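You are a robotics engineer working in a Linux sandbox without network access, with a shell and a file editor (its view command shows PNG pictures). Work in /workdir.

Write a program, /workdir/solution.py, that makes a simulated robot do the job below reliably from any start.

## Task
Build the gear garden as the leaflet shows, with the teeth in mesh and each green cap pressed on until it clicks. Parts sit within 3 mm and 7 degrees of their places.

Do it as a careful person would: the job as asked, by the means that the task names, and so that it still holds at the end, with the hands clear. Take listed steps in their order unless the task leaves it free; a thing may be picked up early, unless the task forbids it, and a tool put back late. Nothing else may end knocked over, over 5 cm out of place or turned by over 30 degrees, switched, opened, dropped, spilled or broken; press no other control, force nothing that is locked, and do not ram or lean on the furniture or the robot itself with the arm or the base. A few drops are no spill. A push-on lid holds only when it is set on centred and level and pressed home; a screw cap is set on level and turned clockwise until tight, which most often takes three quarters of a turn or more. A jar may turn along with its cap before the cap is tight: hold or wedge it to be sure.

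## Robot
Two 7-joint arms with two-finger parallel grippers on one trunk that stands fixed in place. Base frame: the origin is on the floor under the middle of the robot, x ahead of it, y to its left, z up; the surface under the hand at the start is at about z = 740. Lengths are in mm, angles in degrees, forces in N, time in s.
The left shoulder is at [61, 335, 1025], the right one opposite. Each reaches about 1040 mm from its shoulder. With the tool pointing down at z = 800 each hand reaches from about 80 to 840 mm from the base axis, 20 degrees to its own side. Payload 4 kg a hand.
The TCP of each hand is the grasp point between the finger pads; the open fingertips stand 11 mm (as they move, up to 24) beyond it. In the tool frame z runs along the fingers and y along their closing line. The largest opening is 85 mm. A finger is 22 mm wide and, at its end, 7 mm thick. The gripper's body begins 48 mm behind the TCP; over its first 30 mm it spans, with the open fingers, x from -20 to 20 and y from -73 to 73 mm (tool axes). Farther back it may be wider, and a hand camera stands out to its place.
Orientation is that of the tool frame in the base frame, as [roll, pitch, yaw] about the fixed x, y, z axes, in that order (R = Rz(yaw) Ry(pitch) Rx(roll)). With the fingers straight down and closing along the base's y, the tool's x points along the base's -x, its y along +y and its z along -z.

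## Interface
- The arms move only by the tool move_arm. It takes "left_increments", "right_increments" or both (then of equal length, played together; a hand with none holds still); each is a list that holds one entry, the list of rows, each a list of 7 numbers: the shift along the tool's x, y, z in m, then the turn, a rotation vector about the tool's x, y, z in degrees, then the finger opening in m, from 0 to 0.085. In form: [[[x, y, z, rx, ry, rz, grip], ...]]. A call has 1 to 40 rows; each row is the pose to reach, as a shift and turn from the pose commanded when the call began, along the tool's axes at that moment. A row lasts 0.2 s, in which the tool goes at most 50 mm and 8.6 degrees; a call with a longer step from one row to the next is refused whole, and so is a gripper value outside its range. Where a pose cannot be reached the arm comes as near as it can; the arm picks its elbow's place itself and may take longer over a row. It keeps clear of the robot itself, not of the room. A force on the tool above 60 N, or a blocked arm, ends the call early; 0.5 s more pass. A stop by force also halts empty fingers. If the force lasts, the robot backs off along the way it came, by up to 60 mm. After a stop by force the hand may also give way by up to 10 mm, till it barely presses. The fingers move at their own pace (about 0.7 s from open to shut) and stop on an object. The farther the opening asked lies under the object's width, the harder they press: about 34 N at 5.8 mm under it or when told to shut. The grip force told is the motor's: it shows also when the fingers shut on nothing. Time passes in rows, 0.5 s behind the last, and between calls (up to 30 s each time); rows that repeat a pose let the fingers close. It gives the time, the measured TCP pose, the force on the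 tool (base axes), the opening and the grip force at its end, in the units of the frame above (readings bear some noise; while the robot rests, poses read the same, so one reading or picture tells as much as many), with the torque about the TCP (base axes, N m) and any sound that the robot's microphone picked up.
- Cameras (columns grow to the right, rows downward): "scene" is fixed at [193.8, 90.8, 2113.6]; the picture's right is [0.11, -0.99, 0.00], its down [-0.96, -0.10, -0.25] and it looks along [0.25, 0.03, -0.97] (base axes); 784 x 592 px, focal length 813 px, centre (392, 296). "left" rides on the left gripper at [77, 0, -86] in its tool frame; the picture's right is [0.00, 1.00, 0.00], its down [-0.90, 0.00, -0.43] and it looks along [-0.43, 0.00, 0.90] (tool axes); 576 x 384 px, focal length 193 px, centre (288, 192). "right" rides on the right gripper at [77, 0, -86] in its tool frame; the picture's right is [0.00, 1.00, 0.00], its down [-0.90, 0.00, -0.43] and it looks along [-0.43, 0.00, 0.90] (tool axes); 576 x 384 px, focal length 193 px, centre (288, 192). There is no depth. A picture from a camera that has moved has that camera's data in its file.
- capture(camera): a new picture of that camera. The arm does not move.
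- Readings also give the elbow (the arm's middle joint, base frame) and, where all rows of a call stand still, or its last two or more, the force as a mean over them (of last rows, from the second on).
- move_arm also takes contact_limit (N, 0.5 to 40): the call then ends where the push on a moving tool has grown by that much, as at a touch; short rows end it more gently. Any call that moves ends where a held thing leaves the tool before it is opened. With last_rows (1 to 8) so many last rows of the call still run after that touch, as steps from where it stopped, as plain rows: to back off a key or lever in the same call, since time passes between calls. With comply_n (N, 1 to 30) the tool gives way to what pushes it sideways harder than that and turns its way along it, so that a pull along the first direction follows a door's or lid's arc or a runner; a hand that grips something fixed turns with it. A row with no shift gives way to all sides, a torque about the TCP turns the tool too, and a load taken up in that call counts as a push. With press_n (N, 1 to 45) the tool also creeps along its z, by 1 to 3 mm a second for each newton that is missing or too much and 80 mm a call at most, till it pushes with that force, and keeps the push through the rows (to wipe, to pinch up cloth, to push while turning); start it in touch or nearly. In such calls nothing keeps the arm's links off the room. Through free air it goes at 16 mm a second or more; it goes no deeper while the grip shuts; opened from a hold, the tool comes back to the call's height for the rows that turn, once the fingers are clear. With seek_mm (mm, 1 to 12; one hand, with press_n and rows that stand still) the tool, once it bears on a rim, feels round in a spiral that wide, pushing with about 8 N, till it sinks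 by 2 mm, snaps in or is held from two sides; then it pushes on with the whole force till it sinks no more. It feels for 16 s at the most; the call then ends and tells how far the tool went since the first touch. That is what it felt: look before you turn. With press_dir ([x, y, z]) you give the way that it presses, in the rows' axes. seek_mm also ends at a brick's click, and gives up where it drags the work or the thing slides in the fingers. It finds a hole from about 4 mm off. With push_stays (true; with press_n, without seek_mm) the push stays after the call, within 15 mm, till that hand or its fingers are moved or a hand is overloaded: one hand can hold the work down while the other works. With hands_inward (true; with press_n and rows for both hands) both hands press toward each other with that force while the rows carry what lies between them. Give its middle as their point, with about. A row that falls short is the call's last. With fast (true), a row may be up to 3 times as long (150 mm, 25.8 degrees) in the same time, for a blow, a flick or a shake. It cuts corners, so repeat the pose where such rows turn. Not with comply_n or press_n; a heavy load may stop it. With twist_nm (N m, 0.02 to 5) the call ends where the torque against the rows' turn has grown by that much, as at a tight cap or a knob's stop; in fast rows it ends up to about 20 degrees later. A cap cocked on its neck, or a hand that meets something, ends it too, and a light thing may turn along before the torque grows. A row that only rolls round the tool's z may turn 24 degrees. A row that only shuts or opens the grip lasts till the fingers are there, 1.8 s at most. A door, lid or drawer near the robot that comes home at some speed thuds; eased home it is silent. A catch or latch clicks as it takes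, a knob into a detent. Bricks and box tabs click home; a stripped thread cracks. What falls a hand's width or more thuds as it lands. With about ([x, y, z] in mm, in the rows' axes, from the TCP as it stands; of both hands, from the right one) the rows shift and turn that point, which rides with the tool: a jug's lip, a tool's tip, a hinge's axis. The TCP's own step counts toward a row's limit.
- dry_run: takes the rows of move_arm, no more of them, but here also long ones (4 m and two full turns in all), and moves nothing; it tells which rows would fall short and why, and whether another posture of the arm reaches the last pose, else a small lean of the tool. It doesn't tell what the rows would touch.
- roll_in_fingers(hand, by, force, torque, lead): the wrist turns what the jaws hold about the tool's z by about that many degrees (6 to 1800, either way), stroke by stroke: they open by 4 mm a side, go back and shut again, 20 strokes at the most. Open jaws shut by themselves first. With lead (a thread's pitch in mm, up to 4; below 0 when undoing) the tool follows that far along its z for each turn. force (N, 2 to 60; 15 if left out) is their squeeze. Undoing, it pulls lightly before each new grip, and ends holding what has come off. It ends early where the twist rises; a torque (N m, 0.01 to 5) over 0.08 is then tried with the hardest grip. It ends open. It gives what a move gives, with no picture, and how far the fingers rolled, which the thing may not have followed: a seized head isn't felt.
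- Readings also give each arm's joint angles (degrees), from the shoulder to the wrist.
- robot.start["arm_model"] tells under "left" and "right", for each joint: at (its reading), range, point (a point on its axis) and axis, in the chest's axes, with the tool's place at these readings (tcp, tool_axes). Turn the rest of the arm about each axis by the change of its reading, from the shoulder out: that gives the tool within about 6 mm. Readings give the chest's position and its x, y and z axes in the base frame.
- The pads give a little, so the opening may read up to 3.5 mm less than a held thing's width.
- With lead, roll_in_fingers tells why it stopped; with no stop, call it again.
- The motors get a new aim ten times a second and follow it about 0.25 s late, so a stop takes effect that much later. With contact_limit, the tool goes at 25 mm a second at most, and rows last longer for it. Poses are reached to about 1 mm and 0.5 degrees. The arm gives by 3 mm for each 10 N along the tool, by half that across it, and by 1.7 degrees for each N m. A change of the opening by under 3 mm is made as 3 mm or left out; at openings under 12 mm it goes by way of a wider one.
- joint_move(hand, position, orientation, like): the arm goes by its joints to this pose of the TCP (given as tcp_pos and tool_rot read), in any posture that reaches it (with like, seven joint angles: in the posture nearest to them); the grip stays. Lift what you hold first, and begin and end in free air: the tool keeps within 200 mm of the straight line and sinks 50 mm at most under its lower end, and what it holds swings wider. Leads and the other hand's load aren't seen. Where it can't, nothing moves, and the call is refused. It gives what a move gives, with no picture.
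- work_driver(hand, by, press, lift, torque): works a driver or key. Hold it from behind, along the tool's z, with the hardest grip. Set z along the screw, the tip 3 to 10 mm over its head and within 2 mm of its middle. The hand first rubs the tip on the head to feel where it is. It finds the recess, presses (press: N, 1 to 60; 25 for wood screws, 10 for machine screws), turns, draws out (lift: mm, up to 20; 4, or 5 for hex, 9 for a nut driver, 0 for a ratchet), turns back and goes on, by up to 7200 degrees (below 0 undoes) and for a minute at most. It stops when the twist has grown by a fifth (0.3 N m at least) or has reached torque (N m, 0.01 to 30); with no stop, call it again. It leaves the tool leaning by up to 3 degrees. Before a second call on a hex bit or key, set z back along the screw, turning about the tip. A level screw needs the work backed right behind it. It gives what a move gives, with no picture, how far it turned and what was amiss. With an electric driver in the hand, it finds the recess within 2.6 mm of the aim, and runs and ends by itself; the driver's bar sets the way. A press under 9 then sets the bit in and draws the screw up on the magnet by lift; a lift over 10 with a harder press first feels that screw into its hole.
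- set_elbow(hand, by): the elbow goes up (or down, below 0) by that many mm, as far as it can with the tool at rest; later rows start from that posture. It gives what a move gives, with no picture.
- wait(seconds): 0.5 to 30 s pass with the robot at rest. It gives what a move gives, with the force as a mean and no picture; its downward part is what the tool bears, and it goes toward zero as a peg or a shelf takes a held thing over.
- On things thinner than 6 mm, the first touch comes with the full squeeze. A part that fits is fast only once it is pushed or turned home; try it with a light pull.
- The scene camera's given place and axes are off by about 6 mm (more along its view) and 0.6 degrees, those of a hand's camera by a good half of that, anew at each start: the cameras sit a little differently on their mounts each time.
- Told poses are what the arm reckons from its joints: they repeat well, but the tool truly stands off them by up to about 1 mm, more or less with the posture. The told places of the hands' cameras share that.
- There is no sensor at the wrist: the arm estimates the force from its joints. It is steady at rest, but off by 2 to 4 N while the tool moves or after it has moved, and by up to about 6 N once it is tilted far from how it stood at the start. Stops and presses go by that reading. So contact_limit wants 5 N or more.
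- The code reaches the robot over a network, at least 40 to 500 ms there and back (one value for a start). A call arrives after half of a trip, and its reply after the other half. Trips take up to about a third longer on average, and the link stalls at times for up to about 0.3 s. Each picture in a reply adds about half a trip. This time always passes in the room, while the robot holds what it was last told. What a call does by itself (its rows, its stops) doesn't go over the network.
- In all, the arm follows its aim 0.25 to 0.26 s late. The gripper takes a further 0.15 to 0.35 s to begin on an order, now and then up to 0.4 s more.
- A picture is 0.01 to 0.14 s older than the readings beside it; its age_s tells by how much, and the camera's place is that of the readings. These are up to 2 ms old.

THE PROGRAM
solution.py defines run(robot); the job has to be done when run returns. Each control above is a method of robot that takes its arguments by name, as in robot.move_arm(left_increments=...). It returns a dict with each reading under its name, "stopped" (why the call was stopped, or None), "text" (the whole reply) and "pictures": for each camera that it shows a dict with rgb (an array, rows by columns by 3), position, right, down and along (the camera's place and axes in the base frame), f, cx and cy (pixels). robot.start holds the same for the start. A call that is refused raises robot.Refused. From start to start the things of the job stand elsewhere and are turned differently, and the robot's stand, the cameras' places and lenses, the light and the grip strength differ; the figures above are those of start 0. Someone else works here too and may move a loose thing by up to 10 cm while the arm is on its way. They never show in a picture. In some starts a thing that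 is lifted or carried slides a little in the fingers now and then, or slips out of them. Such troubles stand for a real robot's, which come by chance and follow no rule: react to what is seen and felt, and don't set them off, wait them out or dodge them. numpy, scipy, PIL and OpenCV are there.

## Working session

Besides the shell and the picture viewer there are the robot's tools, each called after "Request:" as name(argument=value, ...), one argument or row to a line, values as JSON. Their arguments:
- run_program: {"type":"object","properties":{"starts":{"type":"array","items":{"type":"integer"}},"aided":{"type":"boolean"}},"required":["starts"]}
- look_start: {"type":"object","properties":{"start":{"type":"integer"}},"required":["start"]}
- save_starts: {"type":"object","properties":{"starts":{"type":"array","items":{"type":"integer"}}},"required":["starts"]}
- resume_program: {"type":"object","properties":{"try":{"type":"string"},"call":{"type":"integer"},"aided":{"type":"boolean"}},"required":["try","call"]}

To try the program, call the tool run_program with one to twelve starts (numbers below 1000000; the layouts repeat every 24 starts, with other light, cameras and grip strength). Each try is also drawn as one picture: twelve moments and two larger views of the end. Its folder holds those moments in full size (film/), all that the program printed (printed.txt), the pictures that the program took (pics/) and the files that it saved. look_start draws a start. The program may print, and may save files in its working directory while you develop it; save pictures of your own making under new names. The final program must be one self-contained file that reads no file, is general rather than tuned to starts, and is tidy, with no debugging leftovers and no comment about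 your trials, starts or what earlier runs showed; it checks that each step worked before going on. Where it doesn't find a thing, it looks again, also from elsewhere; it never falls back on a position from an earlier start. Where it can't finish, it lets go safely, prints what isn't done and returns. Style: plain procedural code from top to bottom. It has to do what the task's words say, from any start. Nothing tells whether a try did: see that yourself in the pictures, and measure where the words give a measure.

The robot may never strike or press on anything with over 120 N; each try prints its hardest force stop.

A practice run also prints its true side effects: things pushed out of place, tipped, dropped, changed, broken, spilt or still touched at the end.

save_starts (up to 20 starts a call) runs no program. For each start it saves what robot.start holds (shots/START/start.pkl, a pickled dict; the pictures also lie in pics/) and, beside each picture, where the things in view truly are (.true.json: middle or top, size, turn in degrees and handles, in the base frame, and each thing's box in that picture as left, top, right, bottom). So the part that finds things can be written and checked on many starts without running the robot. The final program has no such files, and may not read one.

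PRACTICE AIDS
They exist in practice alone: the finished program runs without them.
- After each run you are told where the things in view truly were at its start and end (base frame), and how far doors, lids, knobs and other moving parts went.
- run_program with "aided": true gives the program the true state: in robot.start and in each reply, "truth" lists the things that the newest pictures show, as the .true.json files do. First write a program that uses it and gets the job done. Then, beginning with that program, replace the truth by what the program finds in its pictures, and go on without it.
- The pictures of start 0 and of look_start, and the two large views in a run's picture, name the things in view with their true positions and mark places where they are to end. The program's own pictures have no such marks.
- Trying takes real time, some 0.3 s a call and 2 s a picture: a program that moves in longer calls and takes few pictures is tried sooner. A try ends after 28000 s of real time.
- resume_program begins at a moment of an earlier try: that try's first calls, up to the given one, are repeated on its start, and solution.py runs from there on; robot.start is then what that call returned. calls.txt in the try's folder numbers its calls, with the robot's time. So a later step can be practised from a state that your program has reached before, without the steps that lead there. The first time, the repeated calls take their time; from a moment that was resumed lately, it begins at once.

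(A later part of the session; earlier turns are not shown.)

```bash
cd /workdir; cat src/i_look.py
```

```text
# ---------------------------------------------------------------- getting about

def load_points(hand, pose):
    """Points on the hand's load if the hand were in that pose."""
    load = state[hand]["load"]
    position, axes = compose(pose, invert(load["grasp"]))
    return position + surface(load["part"]["kind"])[::11] @ axes.T


def aloft(hand, pose):
    """The pose, lifted if need be so that the hand and its load pass over all the parts."""
    lowest = pose[0][2] + min(np.min(points @ pose[1][2]) for points in hand_points(0.0, 85.0))
    if state[hand]["load"]:
        lowest = min(lowest, load_points(hand, pose)[:, 2].min())
    return raised(pose, max(0.0, state["table"] + TRAVEL_HEIGHT - lowest))


def eased(hand, pose, most_twist):
    """An upright pose near the given one that is easy for the arm."""
    shoulder = state[hand]["shoulder"]
    outward = heading(pose[0] - shoulder)
    position = shoulder + level(outward) * np.clip(np.linalg.norm((pose[0] - shoulder)[:2]), 430, 560)
    side = outward - np.clip(posture(hand, pose)[2], -most_twist, most_twist)
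    return aloft(hand, (position + UP * (pose[0][2] - shoulder[2]), tool_axes(side)))


def ways_between(hand, start, goal):
    """Ways from one pose to another over the parts and clear of the leaflet, the most direct first."""
    start, goal = aloft(hand, start), aloft(hand, goal)
    most = max(1.0, strain(hand, start) + 0.1, strain(hand, goal) + 0.1)
    for stops in ([], [eased(hand, goal, 120)], [eased(hand, start, 120), eased(hand, goal, 120)],
                  [eased(hand, start, 0), eased(hand, goal, 0)]):
        way = [start]
        for stop in stops + [goal]:
            leg = path_between(hand, way[-1], posture(hand, way[-1])[2], stop, 40.0, 7.5)[0]
            way += [aloft(hand, pose) for pose in leg]
        if all(strain(hand, pose) < most and is_clear(pose) for pose in way[1:]):
            yield way


def rise(hand):
    pose = aloft(hand, state[hand]["aim"])
    if pose[0][2] > state[hand]["aim"][0][2] + 1:
        move(hand, raised(state[hand]["aim"], min(15.0, pose[0][2] - state[hand]["aim"][0][2])), pose, step=20.0)


def way_to(hand, goal):
    """Parks the other hand, lifts this one and gives a way to the goal that the arm can follow; or None."""
    if state["busy"] != hand:
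        park(state["busy"])
        state["busy"] = hand
    rise(hand)
    return next((way[1:] for way in ways_between(hand, state[hand]["aim"], goal) if can_follow(hand, way)), None)


def travel(hand, goal, grip=None):
    """Takes the hand to the pose or, if that is low, to travelling height above it."""
    way = way_to(hand, goal)
    if not way:
        raise Trouble("the %s hand has no way to its goal" % hand)
    move(hand, *way, grip=grip)


def park(hand):
    """Takes an empty hand out of the way and straightens out its arm."""
    way = way_to(hand, rest_pose(hand))
    move(hand, *way or [raised(eased(hand, state[hand]["aim"], 175), 120)], grip=85.0)
    reset_posture(hand)


# ---------------------------------------------------------------- looking

def view_from(hand, pose):
    travel(hand, pose, grip=None if state[hand]["load"] else 85.0)
    state[hand]["last_view"] = take_view(hand)
    return state[hand]["last_view"]


def survey_pose(hand, place, height):
    """A pose that has the camera over a place, leaning outwards as far as the reach calls for; or None.

    Near the shoulder the hand is turned sideways, so that it does not hide what lies under the arm."""
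    line = (place - state[hand]["shoulder"]) * [1, 1, 0]
    near, far = np.linalg.norm(line) < 450, place[0] > state["board"][0][0] + 100
    for shift, lean in product(range(0, 160, 20), range(25 if far else 10, 45, 5)):
        spot = place + (shift if near else -shift) * unit(line)
        pose = aloft(hand, camera_pose([*spot[:2], state["table"]], heading(line) - 80 * near * state[hand]["side"], lean, height))
        if strain(hand, pose) < 0.8 and is_clear(pose):
            return pose
    return None


def survey(places, height=SURVEY_HEIGHT):
    """Pictures from over these places, each by the hand on that side."""
    views = []
    for hand in sorted(HANDS, key=lambda hand: hand != state["busy"]):
        for place in places:
            pose = hand_near(place) == hand and survey_pose(hand, place, height)
            if pose and way_to(hand, pose):
                views.append(view_from(hand, pose))
    return views


def table_places(shift=0.0):
    """Places all over the work area, in an order that makes a short tour."""
    rows = (410, 290, 170, 50, -70, -190, -300, -410)
    return [state["board"][0] + [x - shift, y + shift * np.sign(y), 0]
            for i, y in enumerate(rows) for x in (-175, -20, 135)[::1 if i % 2 else -1]]


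def survey_anew():
    """Pictures of the whole work area, each time from other places than the times before."""
    shift, height = FURTHER_SURVEYS[state["surveys"] % len(FURTHER_SURVEYS)]
    state["surveys"] += 1
    return survey(table_places(shift), height)


def viewpoints(hand, target, axes):
    """Poses with these tool axes from which the camera sees a place, each with the way from the place to the camera."""
    ahead, load = level(camera_side(axes)), state[hand]["load"]
    ring, options = target + circle(12 if load else 30, 0, 12), []
    for x, y in grid_points((-100, -60), (61, 61), 0, 20.0).reshape(-1, 3)[:, :2]:
        pose = aloft(hand, (target + x * ahead + y * np.cross(UP, ahead), axes))
        view = place_camera(dict(state[hand]["last_view"], tool=pose, gap=gap_of(hand) if load else 85.0), state[hand]["mount"])
        if in_sight(view, ring).all() and strain(hand, pose) < 0.97 and is_clear(pose):
            if not load or np.linalg.norm(project(view, load_points(hand, pose))[:, None] - project(view, ring), axis=-1).min() > 6:
                options.append((pose, view["at"] - target))
    return options


def look_poses(hand, target, axes):
    """Two poses with these tool axes that show a place well and from different sides; or None."""
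    options = viewpoints(hand, target, axes)
    pairs = [(min(angle_between(a[1], b[1]), 36) - (np.linalg.norm(a[1]) + np.linalg.norm(b[1])) / 5, a[0], b[0])
             for i, a in enumerate(options) for b in options[:i] if angle_between(a[1], b[1]) > 17]
    if not pairs:
        return None
    return sorted(max(pairs, key=lambda pair: pair[0])[1:], key=lambda pose: np.linalg.norm(pose[0] - state[hand]["aim"][0]))


def looking_axes(hand, target):
    return [tool_axes(heading(target - state[hand]["shoulder"]), lean) for lean in (0, 15, 30, 45)]


def look(hand, target, axes):
    """Two close pictures of a place, if possible with the tool turned as it will be for the work there."""
    for turned in [axes] + looking_axes(hand, target):
        poses = look_poses(hand, target, turned)
        if poses and all(way_to(hand, pose) for pose in poses):
            return [view_from(hand, pose) for pose in poses]
    raise Trouble("the %s hand cannot get a look" % hand)


# ---------------------------------------------------------------- keeping track of the parts

def is_known(part):
    return any(part is other for other in state["parts"])


def forget(part):
    state["lost_at"].append(middle_of(part))
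    state["parts"] = [other for other in state["parts"] if other is not part]


def missing(kind, spare=0):
    return max(0, BUILDING_ORDER.count(kind) + spare - sum(part["kind"] == kind for part in state["parts"]))


def is_in_a_gear(place):
    return any(np.linalg.norm(place - middle_of(part)) < MODULE * TEETH[kind] / 2 + 3 for kind in TEETH for part in loose(kind))


def add_parts(kind, places, views, count):
    """Adds up to that many parts that are seen near these places, the clearest first; gives where one showed but faintly."""
    ground, heights = height_map(with_parts=False), height_map()
    taken, faint = [middle_of(part) for part in state["parts"] if part["kind"] == kind], []
    count += len(taken)
    for support, pose in sorted((part_near(kind, place, views, ground, heights, taken) for place in places),
                                key=lambda fit: -fit[0]):
        if support < 0.7 * ENOUGH[kind] or len(taken) == count:
            break
        centre = centre_of(kind, pose)
        if not is_in_a_gear(centre) and all(np.linalg.norm((centre - other)[:2]) > 12 for other in taken + faint):
            (taken if support > ENOUGH[kind] else faint).append(centre)
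            if support > ENOUGH[kind]:
                state["parts"].append(dict(kind=kind, pose=pose, hole=None, support=support, clicked=False))
    return [(kind, place) for place in faint[:3]]


def find_parts(views, doubted=None):
    """Adds the missing parts that these pictures show to the known ones, and gives the faint hints of further ones.

    Of a doubted kind it looks for one more than is missing."""
    eyes, hints = np.array([view["at"][:2] for view in views]), []
    low, high = eyes.min(0) - 140, eyes.max(0) + 140

    def in_range(places):
        return [place for place in places if np.all((low < place[:2]) & (place[:2] < high))]

    for kind in (*GEAR_ON_HOLE, "daisy", "cap", "axle"):
        spare = int(kind == doubted)
        if missing(kind, spare):
            ground = height_map(with_parts=False)
            places = [place for place in seeds(views, kind, low, high)
                      if ground[map_cells(place)] < state["table"] + 50 and not is_in_a_gear(place)]
            perches = state["rack_holes"] if kind == "axle" else [middle_of(axle) for axle in seated("axle") if kind in TEETH]
            places = places[:4 + len(views) + 5 * missing(kind, spare)] + in_range(perches)
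            hints += add_parts(kind, places, views, missing(kind, spare))
        if missing(kind, spare):
            huddled = [middle_of(part) + 22 * level(angle) for part in loose(kind) for angle in (45, 135, 225, 315)]
            hints += add_parts(kind, in_range(huddled), views, missing(kind, spare))
    return hints


def refit(part, views):
    """Brings a part's pose up to date; tells whether the pictures bear it out."""
    kind = part["kind"]
    heights = height_map(without=[part] + seated("axle") * (kind != "axle"))
    pose, support = refine(kind, part["pose"], views, heights)
    support = credit(kind, pose, support, views, heights)
    if kind in PROFILE and part["hole"] is None and support < ENOUGH[kind] + 0.15:
        taken = [middle_of(other) for other in state["parts"] if other is not part]
        afresh = part_near(kind, middle_of(part), views, height_map(with_parts=False), heights, taken)
        support, pose = max((support, pose), afresh, key=lambda fit: fit[0])
    if support < 0.85 * ENOUGH[kind]:
        return False
    part.update(pose=pose, support=support)
    return True


def is_on_seat(part, hole):
    off = middle_of(part) - centre_of(part["kind"], compose(state["board"], seat_pose(part["kind"], hole)))
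    lowest = -2.7 if part["kind"] in GEAR_ON_HOLE else -6
    return np.linalg.norm(off[:2]) < 3.0 and lowest < off[2] < 2.8 and tilt_of(part["pose"]) < 7


def note_seated():
    """Counts the loose parts that are seen on an open seat as seated, and drops those that must be mistakes."""
    for part in [part for part in state["parts"] if part["hole"] is None]:
        part["hole"] = next((hole for hole in seat_goal(part["kind"])["holes"] if is_on_seat(part, hole)), None)
        if part["hole"] is not None and part["kind"] in PROFILE:
            part["pose"] = compose(state["board"], seat_pose(part["kind"], part["hole"]))
    state["parts"] = [part for part in state["parts"] if part["hole"] is not None or seat_goal(part["kind"])["holes"]]


def review(part, views):
    """Checks a part and the loose ones round it against new pictures, and finds those that have moved a little."""
    for other in [part] + loose_neighbours(part, 100):
        ring = middle_of(other) + circle(15, 0, 16)
        if (other is part or all(in_sight(view, ring).all() for view in views)) and not refit(other, views):
            forget(other)
    find_parts(views, part["kind"] if part["kind"] in PROFILE and failures_at(middle_of(part)) else None)
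    note_seated()
    if not any(map(missing, BUILDING_ORDER)):
        state["lost_at"] = []


def hand_near(place):
    return "left" if place[1] > state["board"][0][1] - 130 else "right"


def close_views(place):
    """Close pictures of a place by whichever hand can get them; none if neither can."""
    for hand in sorted(HANDS, key=lambda hand: hand != hand_near(place)):
        if any(look_poses(hand, place, axes) for axes in looking_axes(hand, place)):
            return look(hand, place, tool_axes(0))
    return []


def look_again(part):
    views = close_views(middle_of(part)) if is_known(part) else []
    if views:
        review(part, views)


def search(views, doubted=None):
    """Finds the missing parts in pictures from high up, and looks from close by at whatever showed poorly."""
    count = len(state["parts"])
    hints = find_parts(views, doubted) if views else []
    for part in [part for part in state["parts"][count:] if part["support"] < ENOUGH[part["kind"]] + 0.1]:
        look_again(part)
    for kind, place in hints:
        if missing(kind, kind == doubted):
            add_parts(kind, [place], close_views(place), 1)


def search_for_another(kind):
    """Looks all over the table for one more of a kind, in case one of those known is a mistake."""
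    search(survey_anew(), kind)


def still_seated(part, views):
    pose = part["pose"]
    if refit(part, views) and is_on_seat(part, part["hole"]):
        return True
    part["pose"] = pose
    return False


def look_on_seat(kind, hole, views):
    """Adds a part that has come to be on this seat unnoticed."""
    middle = centre_of(kind, compose(state["board"], seat_pose(kind, hole)))
    heights = height_map(without=seated("axle") + [part for part in loose(kind) if np.linalg.norm(middle_of(part) - middle) < 12])
    support, pose = part_near(kind, middle, views, height_map(with_parts=False), heights, [])
    part = dict(kind=kind, pose=pose, hole=None, support=support, clicked=False)
    if support > ENOUGH[kind] + 0.05 and is_on_seat(part, hole):
        state["parts"] = [other for other in state["parts"] if other["kind"] != kind or np.linalg.norm(middle_of(other) - middle) > 12]
        state["parts"].append(part)
        note_seated()


def inspect_board():
    """Looks at each stack from the top down, till a part is seen on its seat; those that are not count as lost."""
    for hole, place in enumerate(hole_places(state["board"])):
        stack, kind = [part for part in state["parts"] if part["hole"] == hole], next_kind()
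        looks = cache(lambda side: look("left", place + 25 * UP, tool_axes(side)))
        if kind and hole in seat_goal(kind)["holes"]:
            look_on_seat(kind, hole, looks(0))
        for part in sorted(stack, key=lambda part: -SEAT_LEVEL[part["kind"]]):
            if any(still_seated(part, looks(side)) for side in (0, 70, -70)):
                break
            forget(part)


def take_stock():
    """Looks for whatever is missing: round the places where it was lost, then all over the table."""
    for place in state["lost_at"][:-4:-1]:
        if any(map(missing, BUILDING_ORDER)):
            search(survey([place + [x, y, 0] for x, y in ((0, 0), (70, -70), (-70, -70), (-70, 70), (70, 70))]))
    for _ in range(2):
        if any(map(missing, BUILDING_ORDER)):
            search(survey_anew())
    state["lost_at"] = []
    note_seated()


def locate_board():
    for y in (120, 330, -60, 480):
        view = view_from("left", camera_pose([620, y, state["table"]], 0, 15, 400))
        board = find_board(view, state["table"] + MAT_HEIGHT + BOARD_HEIGHT)
        if board:
            return board
    raise Trouble("the board was not found")


def calibration_views(hand, board):
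    """Pictures of the board's holes from many sides."""
    target = hole_places(board)[slice(1, 5) if hand == "left" else slice(4, 6)].mean(0)
    outward, views = heading(target - state[hand]["shoulder"]), []
    for side, lean, height in CALIBRATION_POSES:
        poses = [camera_pose(target - back * level(outward), outward + side, lean, height, height * np.tan(np.radians(18 - lean)))
                 for back in range(0, 200, 10)]
        poses = [pose for pose in poses if posture(hand, aloft(hand, pose))[0] < 700]
        views += [view_from(hand, pose) for pose in poses[:1]]
    return views


def set_right(hand):
    """Calibrates a hand's camera and arm by the board's holes; gives pictures of that hand's side of the table."""
    for _ in range(2):
        close = calibration_views(hand, state["board"])
        views = survey([place for place in table_places() if hand_near(place) == hand])
        if calibrate(hand, close + views, state["board"]):
            return views
    raise Trouble("the %s camera could not be set right by the board" % hand)


def get_bearings():
    """Finds the board, sets both hand cameras right, and finds everything else."""
    state["table"] = TABLE_HEIGHT
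    for hand in HANDS:
        reset_posture(hand)
    state["board"] = locate_board()
    views = [state["left"]["last_view"]] + set_right("left") + set_right("right")
    views = [make_view(view["hand"], view["picture"], view["told"], view["gap"]) for view in views]
    find_blocks(views)
    ground = height_map(with_parts=False)
    state["tall"] = widened(ground * (ground > state["table"] + TRAVEL_HEIGHT), 20)
    search(views[1:])
    take_stock()
```

```bash
cd /workdir; cat src/j_work.py
```

```text
# ---------------------------------------------------------------- handling the parts

def shun(hand, pose):
    state[hand]["shunned"].append(pose)


def next_plan(kind):
    """A plan for one of the loose parts of this kind, or for one in their way; toppled ones go first, while there is room."""
    parts = sorted(loose(kind), key=lambda part: (failures_at(middle_of(part)) // 2, not covers_seat(part, kind),
                                                  tilt_of(part["pose"]) < 30, middle_of(part)[1]))
    strays = [part for part in state["parts"] if part["kind"] != kind and part["hole"] is None and covers_seat(part, kind)]
    options = [(part, True) for part in strays] + [(part, False) for part in parts]
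    options += [(other, True) for part in parts for other in in_the_way_of(part)]
    return next(filter(None, (plan_for(*option) for option in options)), None)


def fingertip_pose(place, room):
    """A hand and a pose that put its shut fingertips on a place, from straight above if possible; or two times None."""
    for lean, hand in product((0, 20, -20), HANDS):
        axes = tool_axes(0, lean)
        found = best_pose(hand, "cap", [(place, np.eye(3))], grasp_spins("cap"), (-tip_depth(0) * axes[:, 2], axes), 0.0, room)
        if found:
            return hand, found["pose"]
    return None, None


def draw_aside(part):
    """Draws a lying part towards free room with the shut fingertips on top of it; tells whether a hand could do that."""
    if not is_known(part) or part["kind"] not in PROFILE or tilt_of(part["pose"]) < 30:
        return False
    points = points_on(part, 7)
    free = np.minimum(distance_from(height_map(without=[part]) > points[:, 2].min() + 4), 25)
    way = max(circle(1, 0, 0.4), key=lambda way: sum(free[map_cells(points + by * way)].mean() for by in (8, 16, 24)))
    hand, pose = fingertip_pose(points[points[:, 2].argmax()] - 4 * way, room_without([part]))
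    if not hand:
        return False
    travel(hand, pose, grip=0.0)
    lower(hand, raised(pose, -6), 1.5)
    position, axes = raised(state[hand]["aim"], -1.2)
    send(hand, path_through(hand, [(position, axes), (position + 36 * way, axes)], 4.0, 4.0), False, contact_limit=15.0)
    rise(hand)
    look_again(part)
    return True


def can_carry_out(plan):
    """Tries the whole plan in thought, and shuns the pose that the arm could not reach."""
    hand, poses, start = plan["hand"], [], state[plan["hand"]]["aim"]
    for stage in (plan["pick"], plan["place"]):
        above = raised(aloft(hand, stage["pose"]), 15)
        ways = (poses + way + [stage["pose"]] * 2 for way in ways_between(hand, start, above))
        poses, start = next((way for way in ways if can_follow(hand, way)), None), above
        if poses is None:
            shun(hand, stage["pose"])
            return False
    return True


def checked_plan(kind):
    """Plans, looks at the part closely with the hand that is to take it, and plans again till both agree.

    Gives None if the look shows that a part of this kind is on its seat already."""
    count, plan = len(seated(kind)), next_plan(kind)
    for looks in range(6):
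        if not plan:
            break
        part, hand, axes = plan["part"], plan["hand"], plan["pick"]["pose"][1]
        state["at_work"] = hand, middle_of(part)
        review(part, look(hand, middle_of(part), axes))
        searched = bool(state["lost_at"])
        if searched:
            take_stock()
        if len(seated(kind)) > count:
            return None
        for _ in range(4):
            plan = is_known(part) and plan_for(part, plan["clearing"]) or next_plan(kind)
            if searched or not plan or plan["part"] is not part or plan["hand"] != hand:
                break
            if not looks and np.linalg.norm(turn_vector(plan["pick"]["pose"][1] @ axes.T)) > 50:
                break
            if can_carry_out(plan):
                return plan
    for part in loose(kind):
        look_again(part)
    take_stock()
    for hand in HANDS:
        state[hand]["shunned"] = []
    if not next_plan(kind):
        any(map(draw_aside, sorted(loose(kind), key=lambda part: -points_on(part)[:, 2].max())))
    raise Trouble("no way was found to fetch the %s" % NAMES[kind])


def is_holding(hand):
    return squeeze_of(hand) > 2 and abs(gap_of(hand) - state[hand]["load"]["width"]) < 3.5


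def pick_up(plan):
    part, hand, pose = plan["part"], plan["hand"], plan["pick"]["pose"]
    kind = part["kind"]
    near = pose[0] + 22 * (part["pose"][1][:, 2] if kind in TEETH else UP), pose[1]
    travel(hand, near, grip=plan["pick"]["opening"])
    if lower(hand, near, 5.0) < 3:
        heights = height_map(without=[part])
        seen, support = fit_pose(kind, part["pose"], [take_view(hand)], heights, (2.5, 1.5), (3, 3, 0.2, 1, 1, 3))
        if support < 0.6 * ENOUGH[kind] or np.linalg.norm(seen[0] - part["pose"][0]) > 2.5:
            raise Trouble("the %s is not where it was" % NAMES[kind])
    if lower(hand, pose) > 1.8:
        shun(hand, pose)
        raise Trouble("the %s hand touched something on its way to the %s" % (hand, NAMES[kind]))
    set_grip(hand, HOLD[kind][1])
    grasp = compose(invert(squared_up(kind, part["pose"])), measured(hand))
    off_middle = (middle_of(part) - measured(hand)[0]) @ pose[1][:, 1]
    state[hand]["load"] = dict(part=part, grasp=(grasp[0] + off_middle * grasp[1][:, 1], grasp[1]), width=plan["width"],
                               taken=dict(plan["pick"], pose=measured(hand)))
    if not is_holding(hand) or gap_of(hand) < LEAST_PINCH.get(kind, 0.0):
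        state[hand]["load"] = None
        set_grip(hand, plan["pick"]["opening"])
        shun(hand, pose)
        raise Trouble("the %s hand did not get a firm hold of the %s" % (hand, NAMES[kind]))
    if kind == "daisy":
        square = np.array([[1, 1], [1, -1], [-1, -1], [-1, 1]])
        state["blocks"] += [(middle_of(part)[:2] + half * square, part["pose"][0][2] + top) for half, top in ((12, -1), (4, 15))]
    rise(hand)


def check_load(hand, view, least=0.0):
    """Sees how the part lies in the fingers; tells whether its foot has shifted by more than the least that counts."""
    load, axes = state[hand]["load"], view["tool"][1]
    kind = load["part"]["kind"]
    if not is_holding(hand):
        raise Trouble("the %s hand has lost its load" % hand)
    expected = compose(view["tool"], invert(load["grasp"]))
    middle = centre_of(kind, expected)
    aside = np.cross(axes[:, 1], unit(middle - view["at"]))
    pinch = view["tool"][0] + (tip_depth(load["width"]) - 5) * axes[:, 2]
    leeway, fits = (1.5, 1.5 if kind in PINCH_AT else 0.3, 1.5, 0.5, 3, 4), []
    for across, pivot in product(range(-10, 11, 2), (0, -8, 8, -16, 16)):
        slid = compose((pinch + across * aside, turn(pivot * axes[:, 1])), (expected[0] - pinch, expected[1]))
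        pose, support = fit_pose(kind, slid, [view], None, (2.0, 1.5, 1.25), leeway, axes)
        fits.append((pose, support - 0.03 * bool(across) - bool(pivot) * (0.25 if kind == "cap" else 0.15)))
    pose, support = max(fits, key=lambda fit: fit[1])
    shifted = support > 0.8 * ENOUGH[kind] and np.linalg.norm(pose[0] - expected[0]) > least
    if shifted:
        load["grasp"] = compose(invert(pose), view["tool"])
    return shifted


def seat_offset(hand, kind, hole, view):
    """How far the seat lies off its reckoned place, as the arm sees it in its present posture."""
    board = state["board"]
    if kind == "axle":
        place = hole_places(board)[hole]
        pixel = find_hole(view, place, -board[1][:, 0], 4)
        return None if pixel is None else on_plane(view, pixel, place[2]) - place
    below = "axle" if kind in GEAR_ON_HOLE else GEAR_ON_HOLE[hole]
    part = next(part for part in seated(below) if part["hole"] == hole)
    pose = compose(board, seat_pose(below, hole))[0], turn(UP * heading(part["pose"][1][:, 0]))
    heights = height_map(without=[part, state[hand]["load"]["part"]])
    seen, support = fit_pose(below, pose, [view], heights, leeway=(2, 2, 0.01, 0.01, 0.01, 4))
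    return seen[0] - pose[0] if support > ENOUGH[below] else None


def let_go(hand, opening):
    load = state[hand]["load"]
    if state["reply"]["stopped"]:
        send(hand, [raised(state[hand]["aim"], 1.0)] * 2, False)
    load["part"]["pose"] = compose(measured(hand), invert(load["grasp"]))
    state[hand]["load"] = None
    set_grip(hand, opening)
    rise(hand)


def place_for_load(hand, goal, room):
    load = state[hand]["load"]
    place = best_place(hand, load["part"]["kind"], goal, load["grasp"], load["width"], room)
    if not place:
        raise Trouble("there is no way to set the %s down" % NAMES[load["part"]["kind"]])
    return place


def line_up(hand, goal, room):
    """Looks at the load and at its seat, takes it over the seat and gives the place to which the hand has to come down."""
    kind, place = state[hand]["load"]["part"]["kind"], place_for_load(hand, goal, room)
    hole, seat = goal["holes"][place["target"]], goal["poses"][place["target"]]
    target = compose(state["board"], seat)[0]
    options = viewpoints(hand, target + UP * LEAST_MISS[kind], place["pose"][1])
    view = view_from(hand, min(options, default=[place["pose"]],
                               key=lambda option: angle_between(option[1], UP) + np.linalg.norm(option[0][0] - target) / 8)[0])
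    check_load(hand, view)
    offset = seat_offset(hand, kind, hole, view) if options else None
    for _ in range(4):
        place = place_for_load(hand, dict(goal, poses=[seat]), room)
        pose = place["pose"] if offset is None else (place["pose"][0] + offset, place["pose"][1])
        travel(hand, pose)
        if kind in GEAR_ON_HOLE:
            lower(hand, raised(pose, GEAR_OVER_TIP), 5.0)
        view = take_view(hand)
        if not check_load(hand, view, 1.0):
            break
    return dict(place, pose=pose, seen=offset is not None, view=view)


def lower_anew(hand, pose, short):
    """Lifts a load that has stopped that far short of its seat, and lowers it to another pose; gives how short it stops."""
    clear = max(short, LEAST_MISS[state[hand]["load"]["part"]["kind"]]) + 3
    return lower(hand, pose, 2.0, [raised(state[hand]["aim"], clear - short), raised(pose, clear)])


def work_in(hand, pose):
    """Lowers the load onto its seat, with light touches here and there if it misses; tells whether it went on."""
    enough = max(3.3, LEAST_MISS[state[hand]["load"]["part"]["kind"]] - 5)
    short = lower(hand, pose)
    for shift in SHIFTS:
        if short > enough and is_holding(hand):
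            short = lower_anew(hand, (pose[0] + turn(UP * camera_side(pose[1])) @ [*shift, 0], pose[1]), short)
    return short <= enough and is_holding(hand)


def has_tipped(hand, before):
    """Whether the gear in the fingers shows its paint quite differently from how it did in an earlier picture."""
    kind, view = state[hand]["load"]["part"]["kind"], take_view(hand)
    hull = cv2.convexHull(project(view, load_points(hand, view["tool"])).astype(np.int32))
    near = cv2.fillConvexPoly(np.zeros(view["rgb"].shape[:2], np.uint8), hull, 1) > 0
    then, now = painted(before, kind)[near], painted(view, kind)[near]
    return np.sum(then & now) < 0.5 * np.sum(then | now)


def mesh_in(hand, pose, view):
    """Lowers a gear onto its axle, turning it a little if it lands on its neighbour's teeth; tells whether it went on.

    A gear that misses the shaft tips up in the fingers under less force than a touch."""
    load = state[hand]["load"]
    foot, short = compose(pose, invert(load["grasp"]))[0], lower(hand, pose)
    for teeth in TOOTH_TURNS:
        if 5 < short < GEAR_BODY + 5 and is_holding(hand):
            spin = turn(UP * teeth * 360 / TEETH[load["part"]["kind"]])
            short = lower_anew(hand, (foot + spin @ (pose[0] - foot), spin @ pose[1]), short)
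    return short <= 5 and is_holding(hand) and not has_tipped(hand, view)


def put_on_seat(hand, goal, room):
    """Sets the load on one of the goal's seats and lets go.

    A second go is only made if the seat is still to be seen, and never with a gear, which is better taken afresh."""
    kind, place = state[hand]["load"]["part"]["kind"], line_up(hand, goal, room)
    if kind in GEAR_ON_HOLE:
        is_on = mesh_in(hand, raised(place["pose"], 0.3), place["view"])
    elif not (is_on := work_in(hand, raised(place["pose"], 0.3))):
        place = line_up(hand, goal, room)
        is_on = place["seen"] and work_in(hand, raised(place["pose"], 0.3))
    if not is_on:
        raise Trouble("the %s would not go on its seat" % NAMES[kind])
    let_go(hand, place["opening"])


def put_aside(hand, goal, room):
    """Sets the load down on one of the goal's free spots; a part that leans but a little then rights itself."""
    part, place = state[hand]["load"]["part"], place_for_load(hand, goal, room)
    travel(hand, place["pose"])
    if lower(hand, raised(place["pose"], -0.7)) > 12:
        raise Trouble("the spot for the %s is not free" % NAMES[part["kind"]])
    let_go(hand, place["opening"])
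    if tilt_of(part["pose"]) < 30:
        part["pose"] = part["pose"][0], turn(swing(part["pose"][1][:, 2], UP)) @ part["pose"][1]


def has_clicked():
    return state["heard"].rfind("snap") > state["heard"].rfind("pop")


def bring(kind):
    """Moves one part of this kind to its seat, or a stage nearer to it, and looks at the outcome."""
    plan = checked_plan(kind)
    if not plan:
        return
    part, hand, count = plan["part"], plan["hand"], len(seated(kind))
    if failures_at(middle_of(part)) % 4 == 3 and draw_aside(part):
        raise Trouble("the %s lay awkwardly and has been drawn aside" % NAMES[part["kind"]])
    pick_up(plan)
    room = room_without([part], at_a_pinch=True)
    if not plan["goal"]["holes"]:
        return put_aside(hand, plan["goal"], room)
    state["heard"] = ""
    put_on_seat(hand, plan["goal"], room)
    part["clicked"] = has_clicked()
    views = look(hand, middle_of(part), state[hand]["aim"][1])
    review(part, views)
    if len(seated(kind)) == count:
        look_again(part)
    if len(seated(kind)) == count:
        inspect_board()
        raise Trouble("the %s is not on its seat" % NAMES[kind])
    for gear in (gear for name in GEAR_ON_HOLE for gear in seated(name) if kind in GEAR_ON_HOLE and name != kind):
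        still_seated(gear, views)


def recover():
    """Frees the busy hand: a load goes back to where it was taken from, a lost one is looked for."""
    hand = state["busy"]
    load = state[hand]["load"]
    if load and is_holding(hand):
        travel(hand, load["taken"]["pose"])
        lower(hand, load["taken"]["pose"])
        shun(hand, load["taken"]["pose"])
        let_go(hand, load["taken"]["opening"])
    elif load:
        load["part"]["pose"] = compose(measured(hand), invert(load["grasp"]))
        forget(load["part"])
        state[hand]["load"] = None
    park(hand)
    if state["lost_at"]:
        take_stock()
    if load:
        inspect_board()


def press_cap(cap):
    """Presses a cap down with the shut fingertips, harder and harder till it clicks."""
    top, room = UP * (HEIGHT["cap"] + tip_depth(0)), room_without([cap] + seated("axle"))
    goal = dict(poses=[seat_pose("cap", cap["hole"])], turns=spins(np.arange(0, 360, 10)))
    options = [(hand, best_place(hand, "cap", goal, (top, TOOL_DOWN), 0.0, room)) for hand in HANDS]
    hand, place = next((option for option in options if option[1]), (None, None))
    if not place:
        raise Trouble("a cap cannot be reached from above")
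    travel(hand, place["pose"], grip=0.0)
    state["heard"] = ""
    lower(hand, raised(place["pose"], -2), 1.5)
    for force in PRESSING_FORCES:
        over_middle = np.r_[place["pose"][0][:2], state[hand]["aim"][0][2]], state[hand]["aim"][1]
        send(hand, [over_middle] * 5, False, press_n=force)
        if has_clicked():
            break
    cap["clicked"] = has_clicked()
    send(hand, path_through(hand, [raised(state[hand]["aim"], 8 + ARM_GIVE * force)], 15.0, 8.0), True)
    rise(hand)
    if not cap["clicked"]:
        raise Trouble("a cap has not clicked")


# ---------------------------------------------------------------- the job

def attempt(work, *arguments):
    """Does a step; if it goes wrong, gets the hands free and the scene known again."""
    state["at_work"] = None
    try:
        return work(*arguments)
    except SETBACKS as trouble:
        print("Setback:", trouble)
        state["failures"] += filter(None, [state["at_work"]])
    for _ in range(3):
        try:
            return recover()
        except SETBACKS as trouble:
            print("Setback:", trouble)
    raise Trouble("the hands could not be freed")


def next_kind():
    """The first kind of part, in the leaflet's order, that is not all in place."""
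    return next((kind for kind in BUILDING_ORDER if len(seated(kind)) < BUILDING_ORDER.count(kind)), None)


def build():
    """Places the parts and presses the caps home, then looks it all over and makes good what is amiss."""
    tries = Counter()
    for _ in range(3):
        while kind := next_kind():
            tries[kind, len(seated(kind))] += 1
            if tries[kind, len(seated(kind))] > MOST_TRIES:
                break
            if tries[kind, len(seated(kind))] == MOST_TRIES // 2:
                attempt(search_for_another, kind)
            attempt(bring, kind)
        for cap in 2 * sorted(seated("cap"), key=lambda cap: -cap["hole"]):
            if not cap["clicked"]:
                attempt(press_cap, cap)
        if next_kind():
            return
        attempt(inspect_board)
        attempt(take_stock)
        if not next_kind() and all(cap["clicked"] for cap in seated("cap")):
            return


def report():
    undone = ["%s (%d not in place)" % (NAMES[kind], BUILDING_ORDER.count(kind) - len(seated(kind)))
              for kind in dict.fromkeys(BUILDING_ORDER) if len(seated(kind)) < BUILDING_ORDER.count(kind)]
    undone += ["cap on hole %d (no click heard)" % (cap["hole"] + 1) for cap in seated("cap") if not cap["clicked"]]
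    print("Not done: " + ", ".join(undone) if undone else "The gear garden is built.")


def clear_hands():
    """Sets down whatever is still held, right where the hand is, and takes the hand away."""
    hand = state["busy"]
    if state[hand]["load"] and is_holding(hand):
        lower(hand, raised(state[hand]["aim"], state["table"] - load_points(hand, state[hand]["aim"])[:, 2].min()))
        let_go(hand, state[hand]["load"]["width"] + 10)
    state[hand]["load"] = None
    park(hand)


def run(robot):
    begin(robot)
    try:
        get_bearings()
        build()
    except SETBACKS as trouble:
        print("Giving up:", trouble)
    try:
        clear_hands()
    except SETBACKS as trouble:
        print("The hand could not be parked:", trouble)
    report()
```

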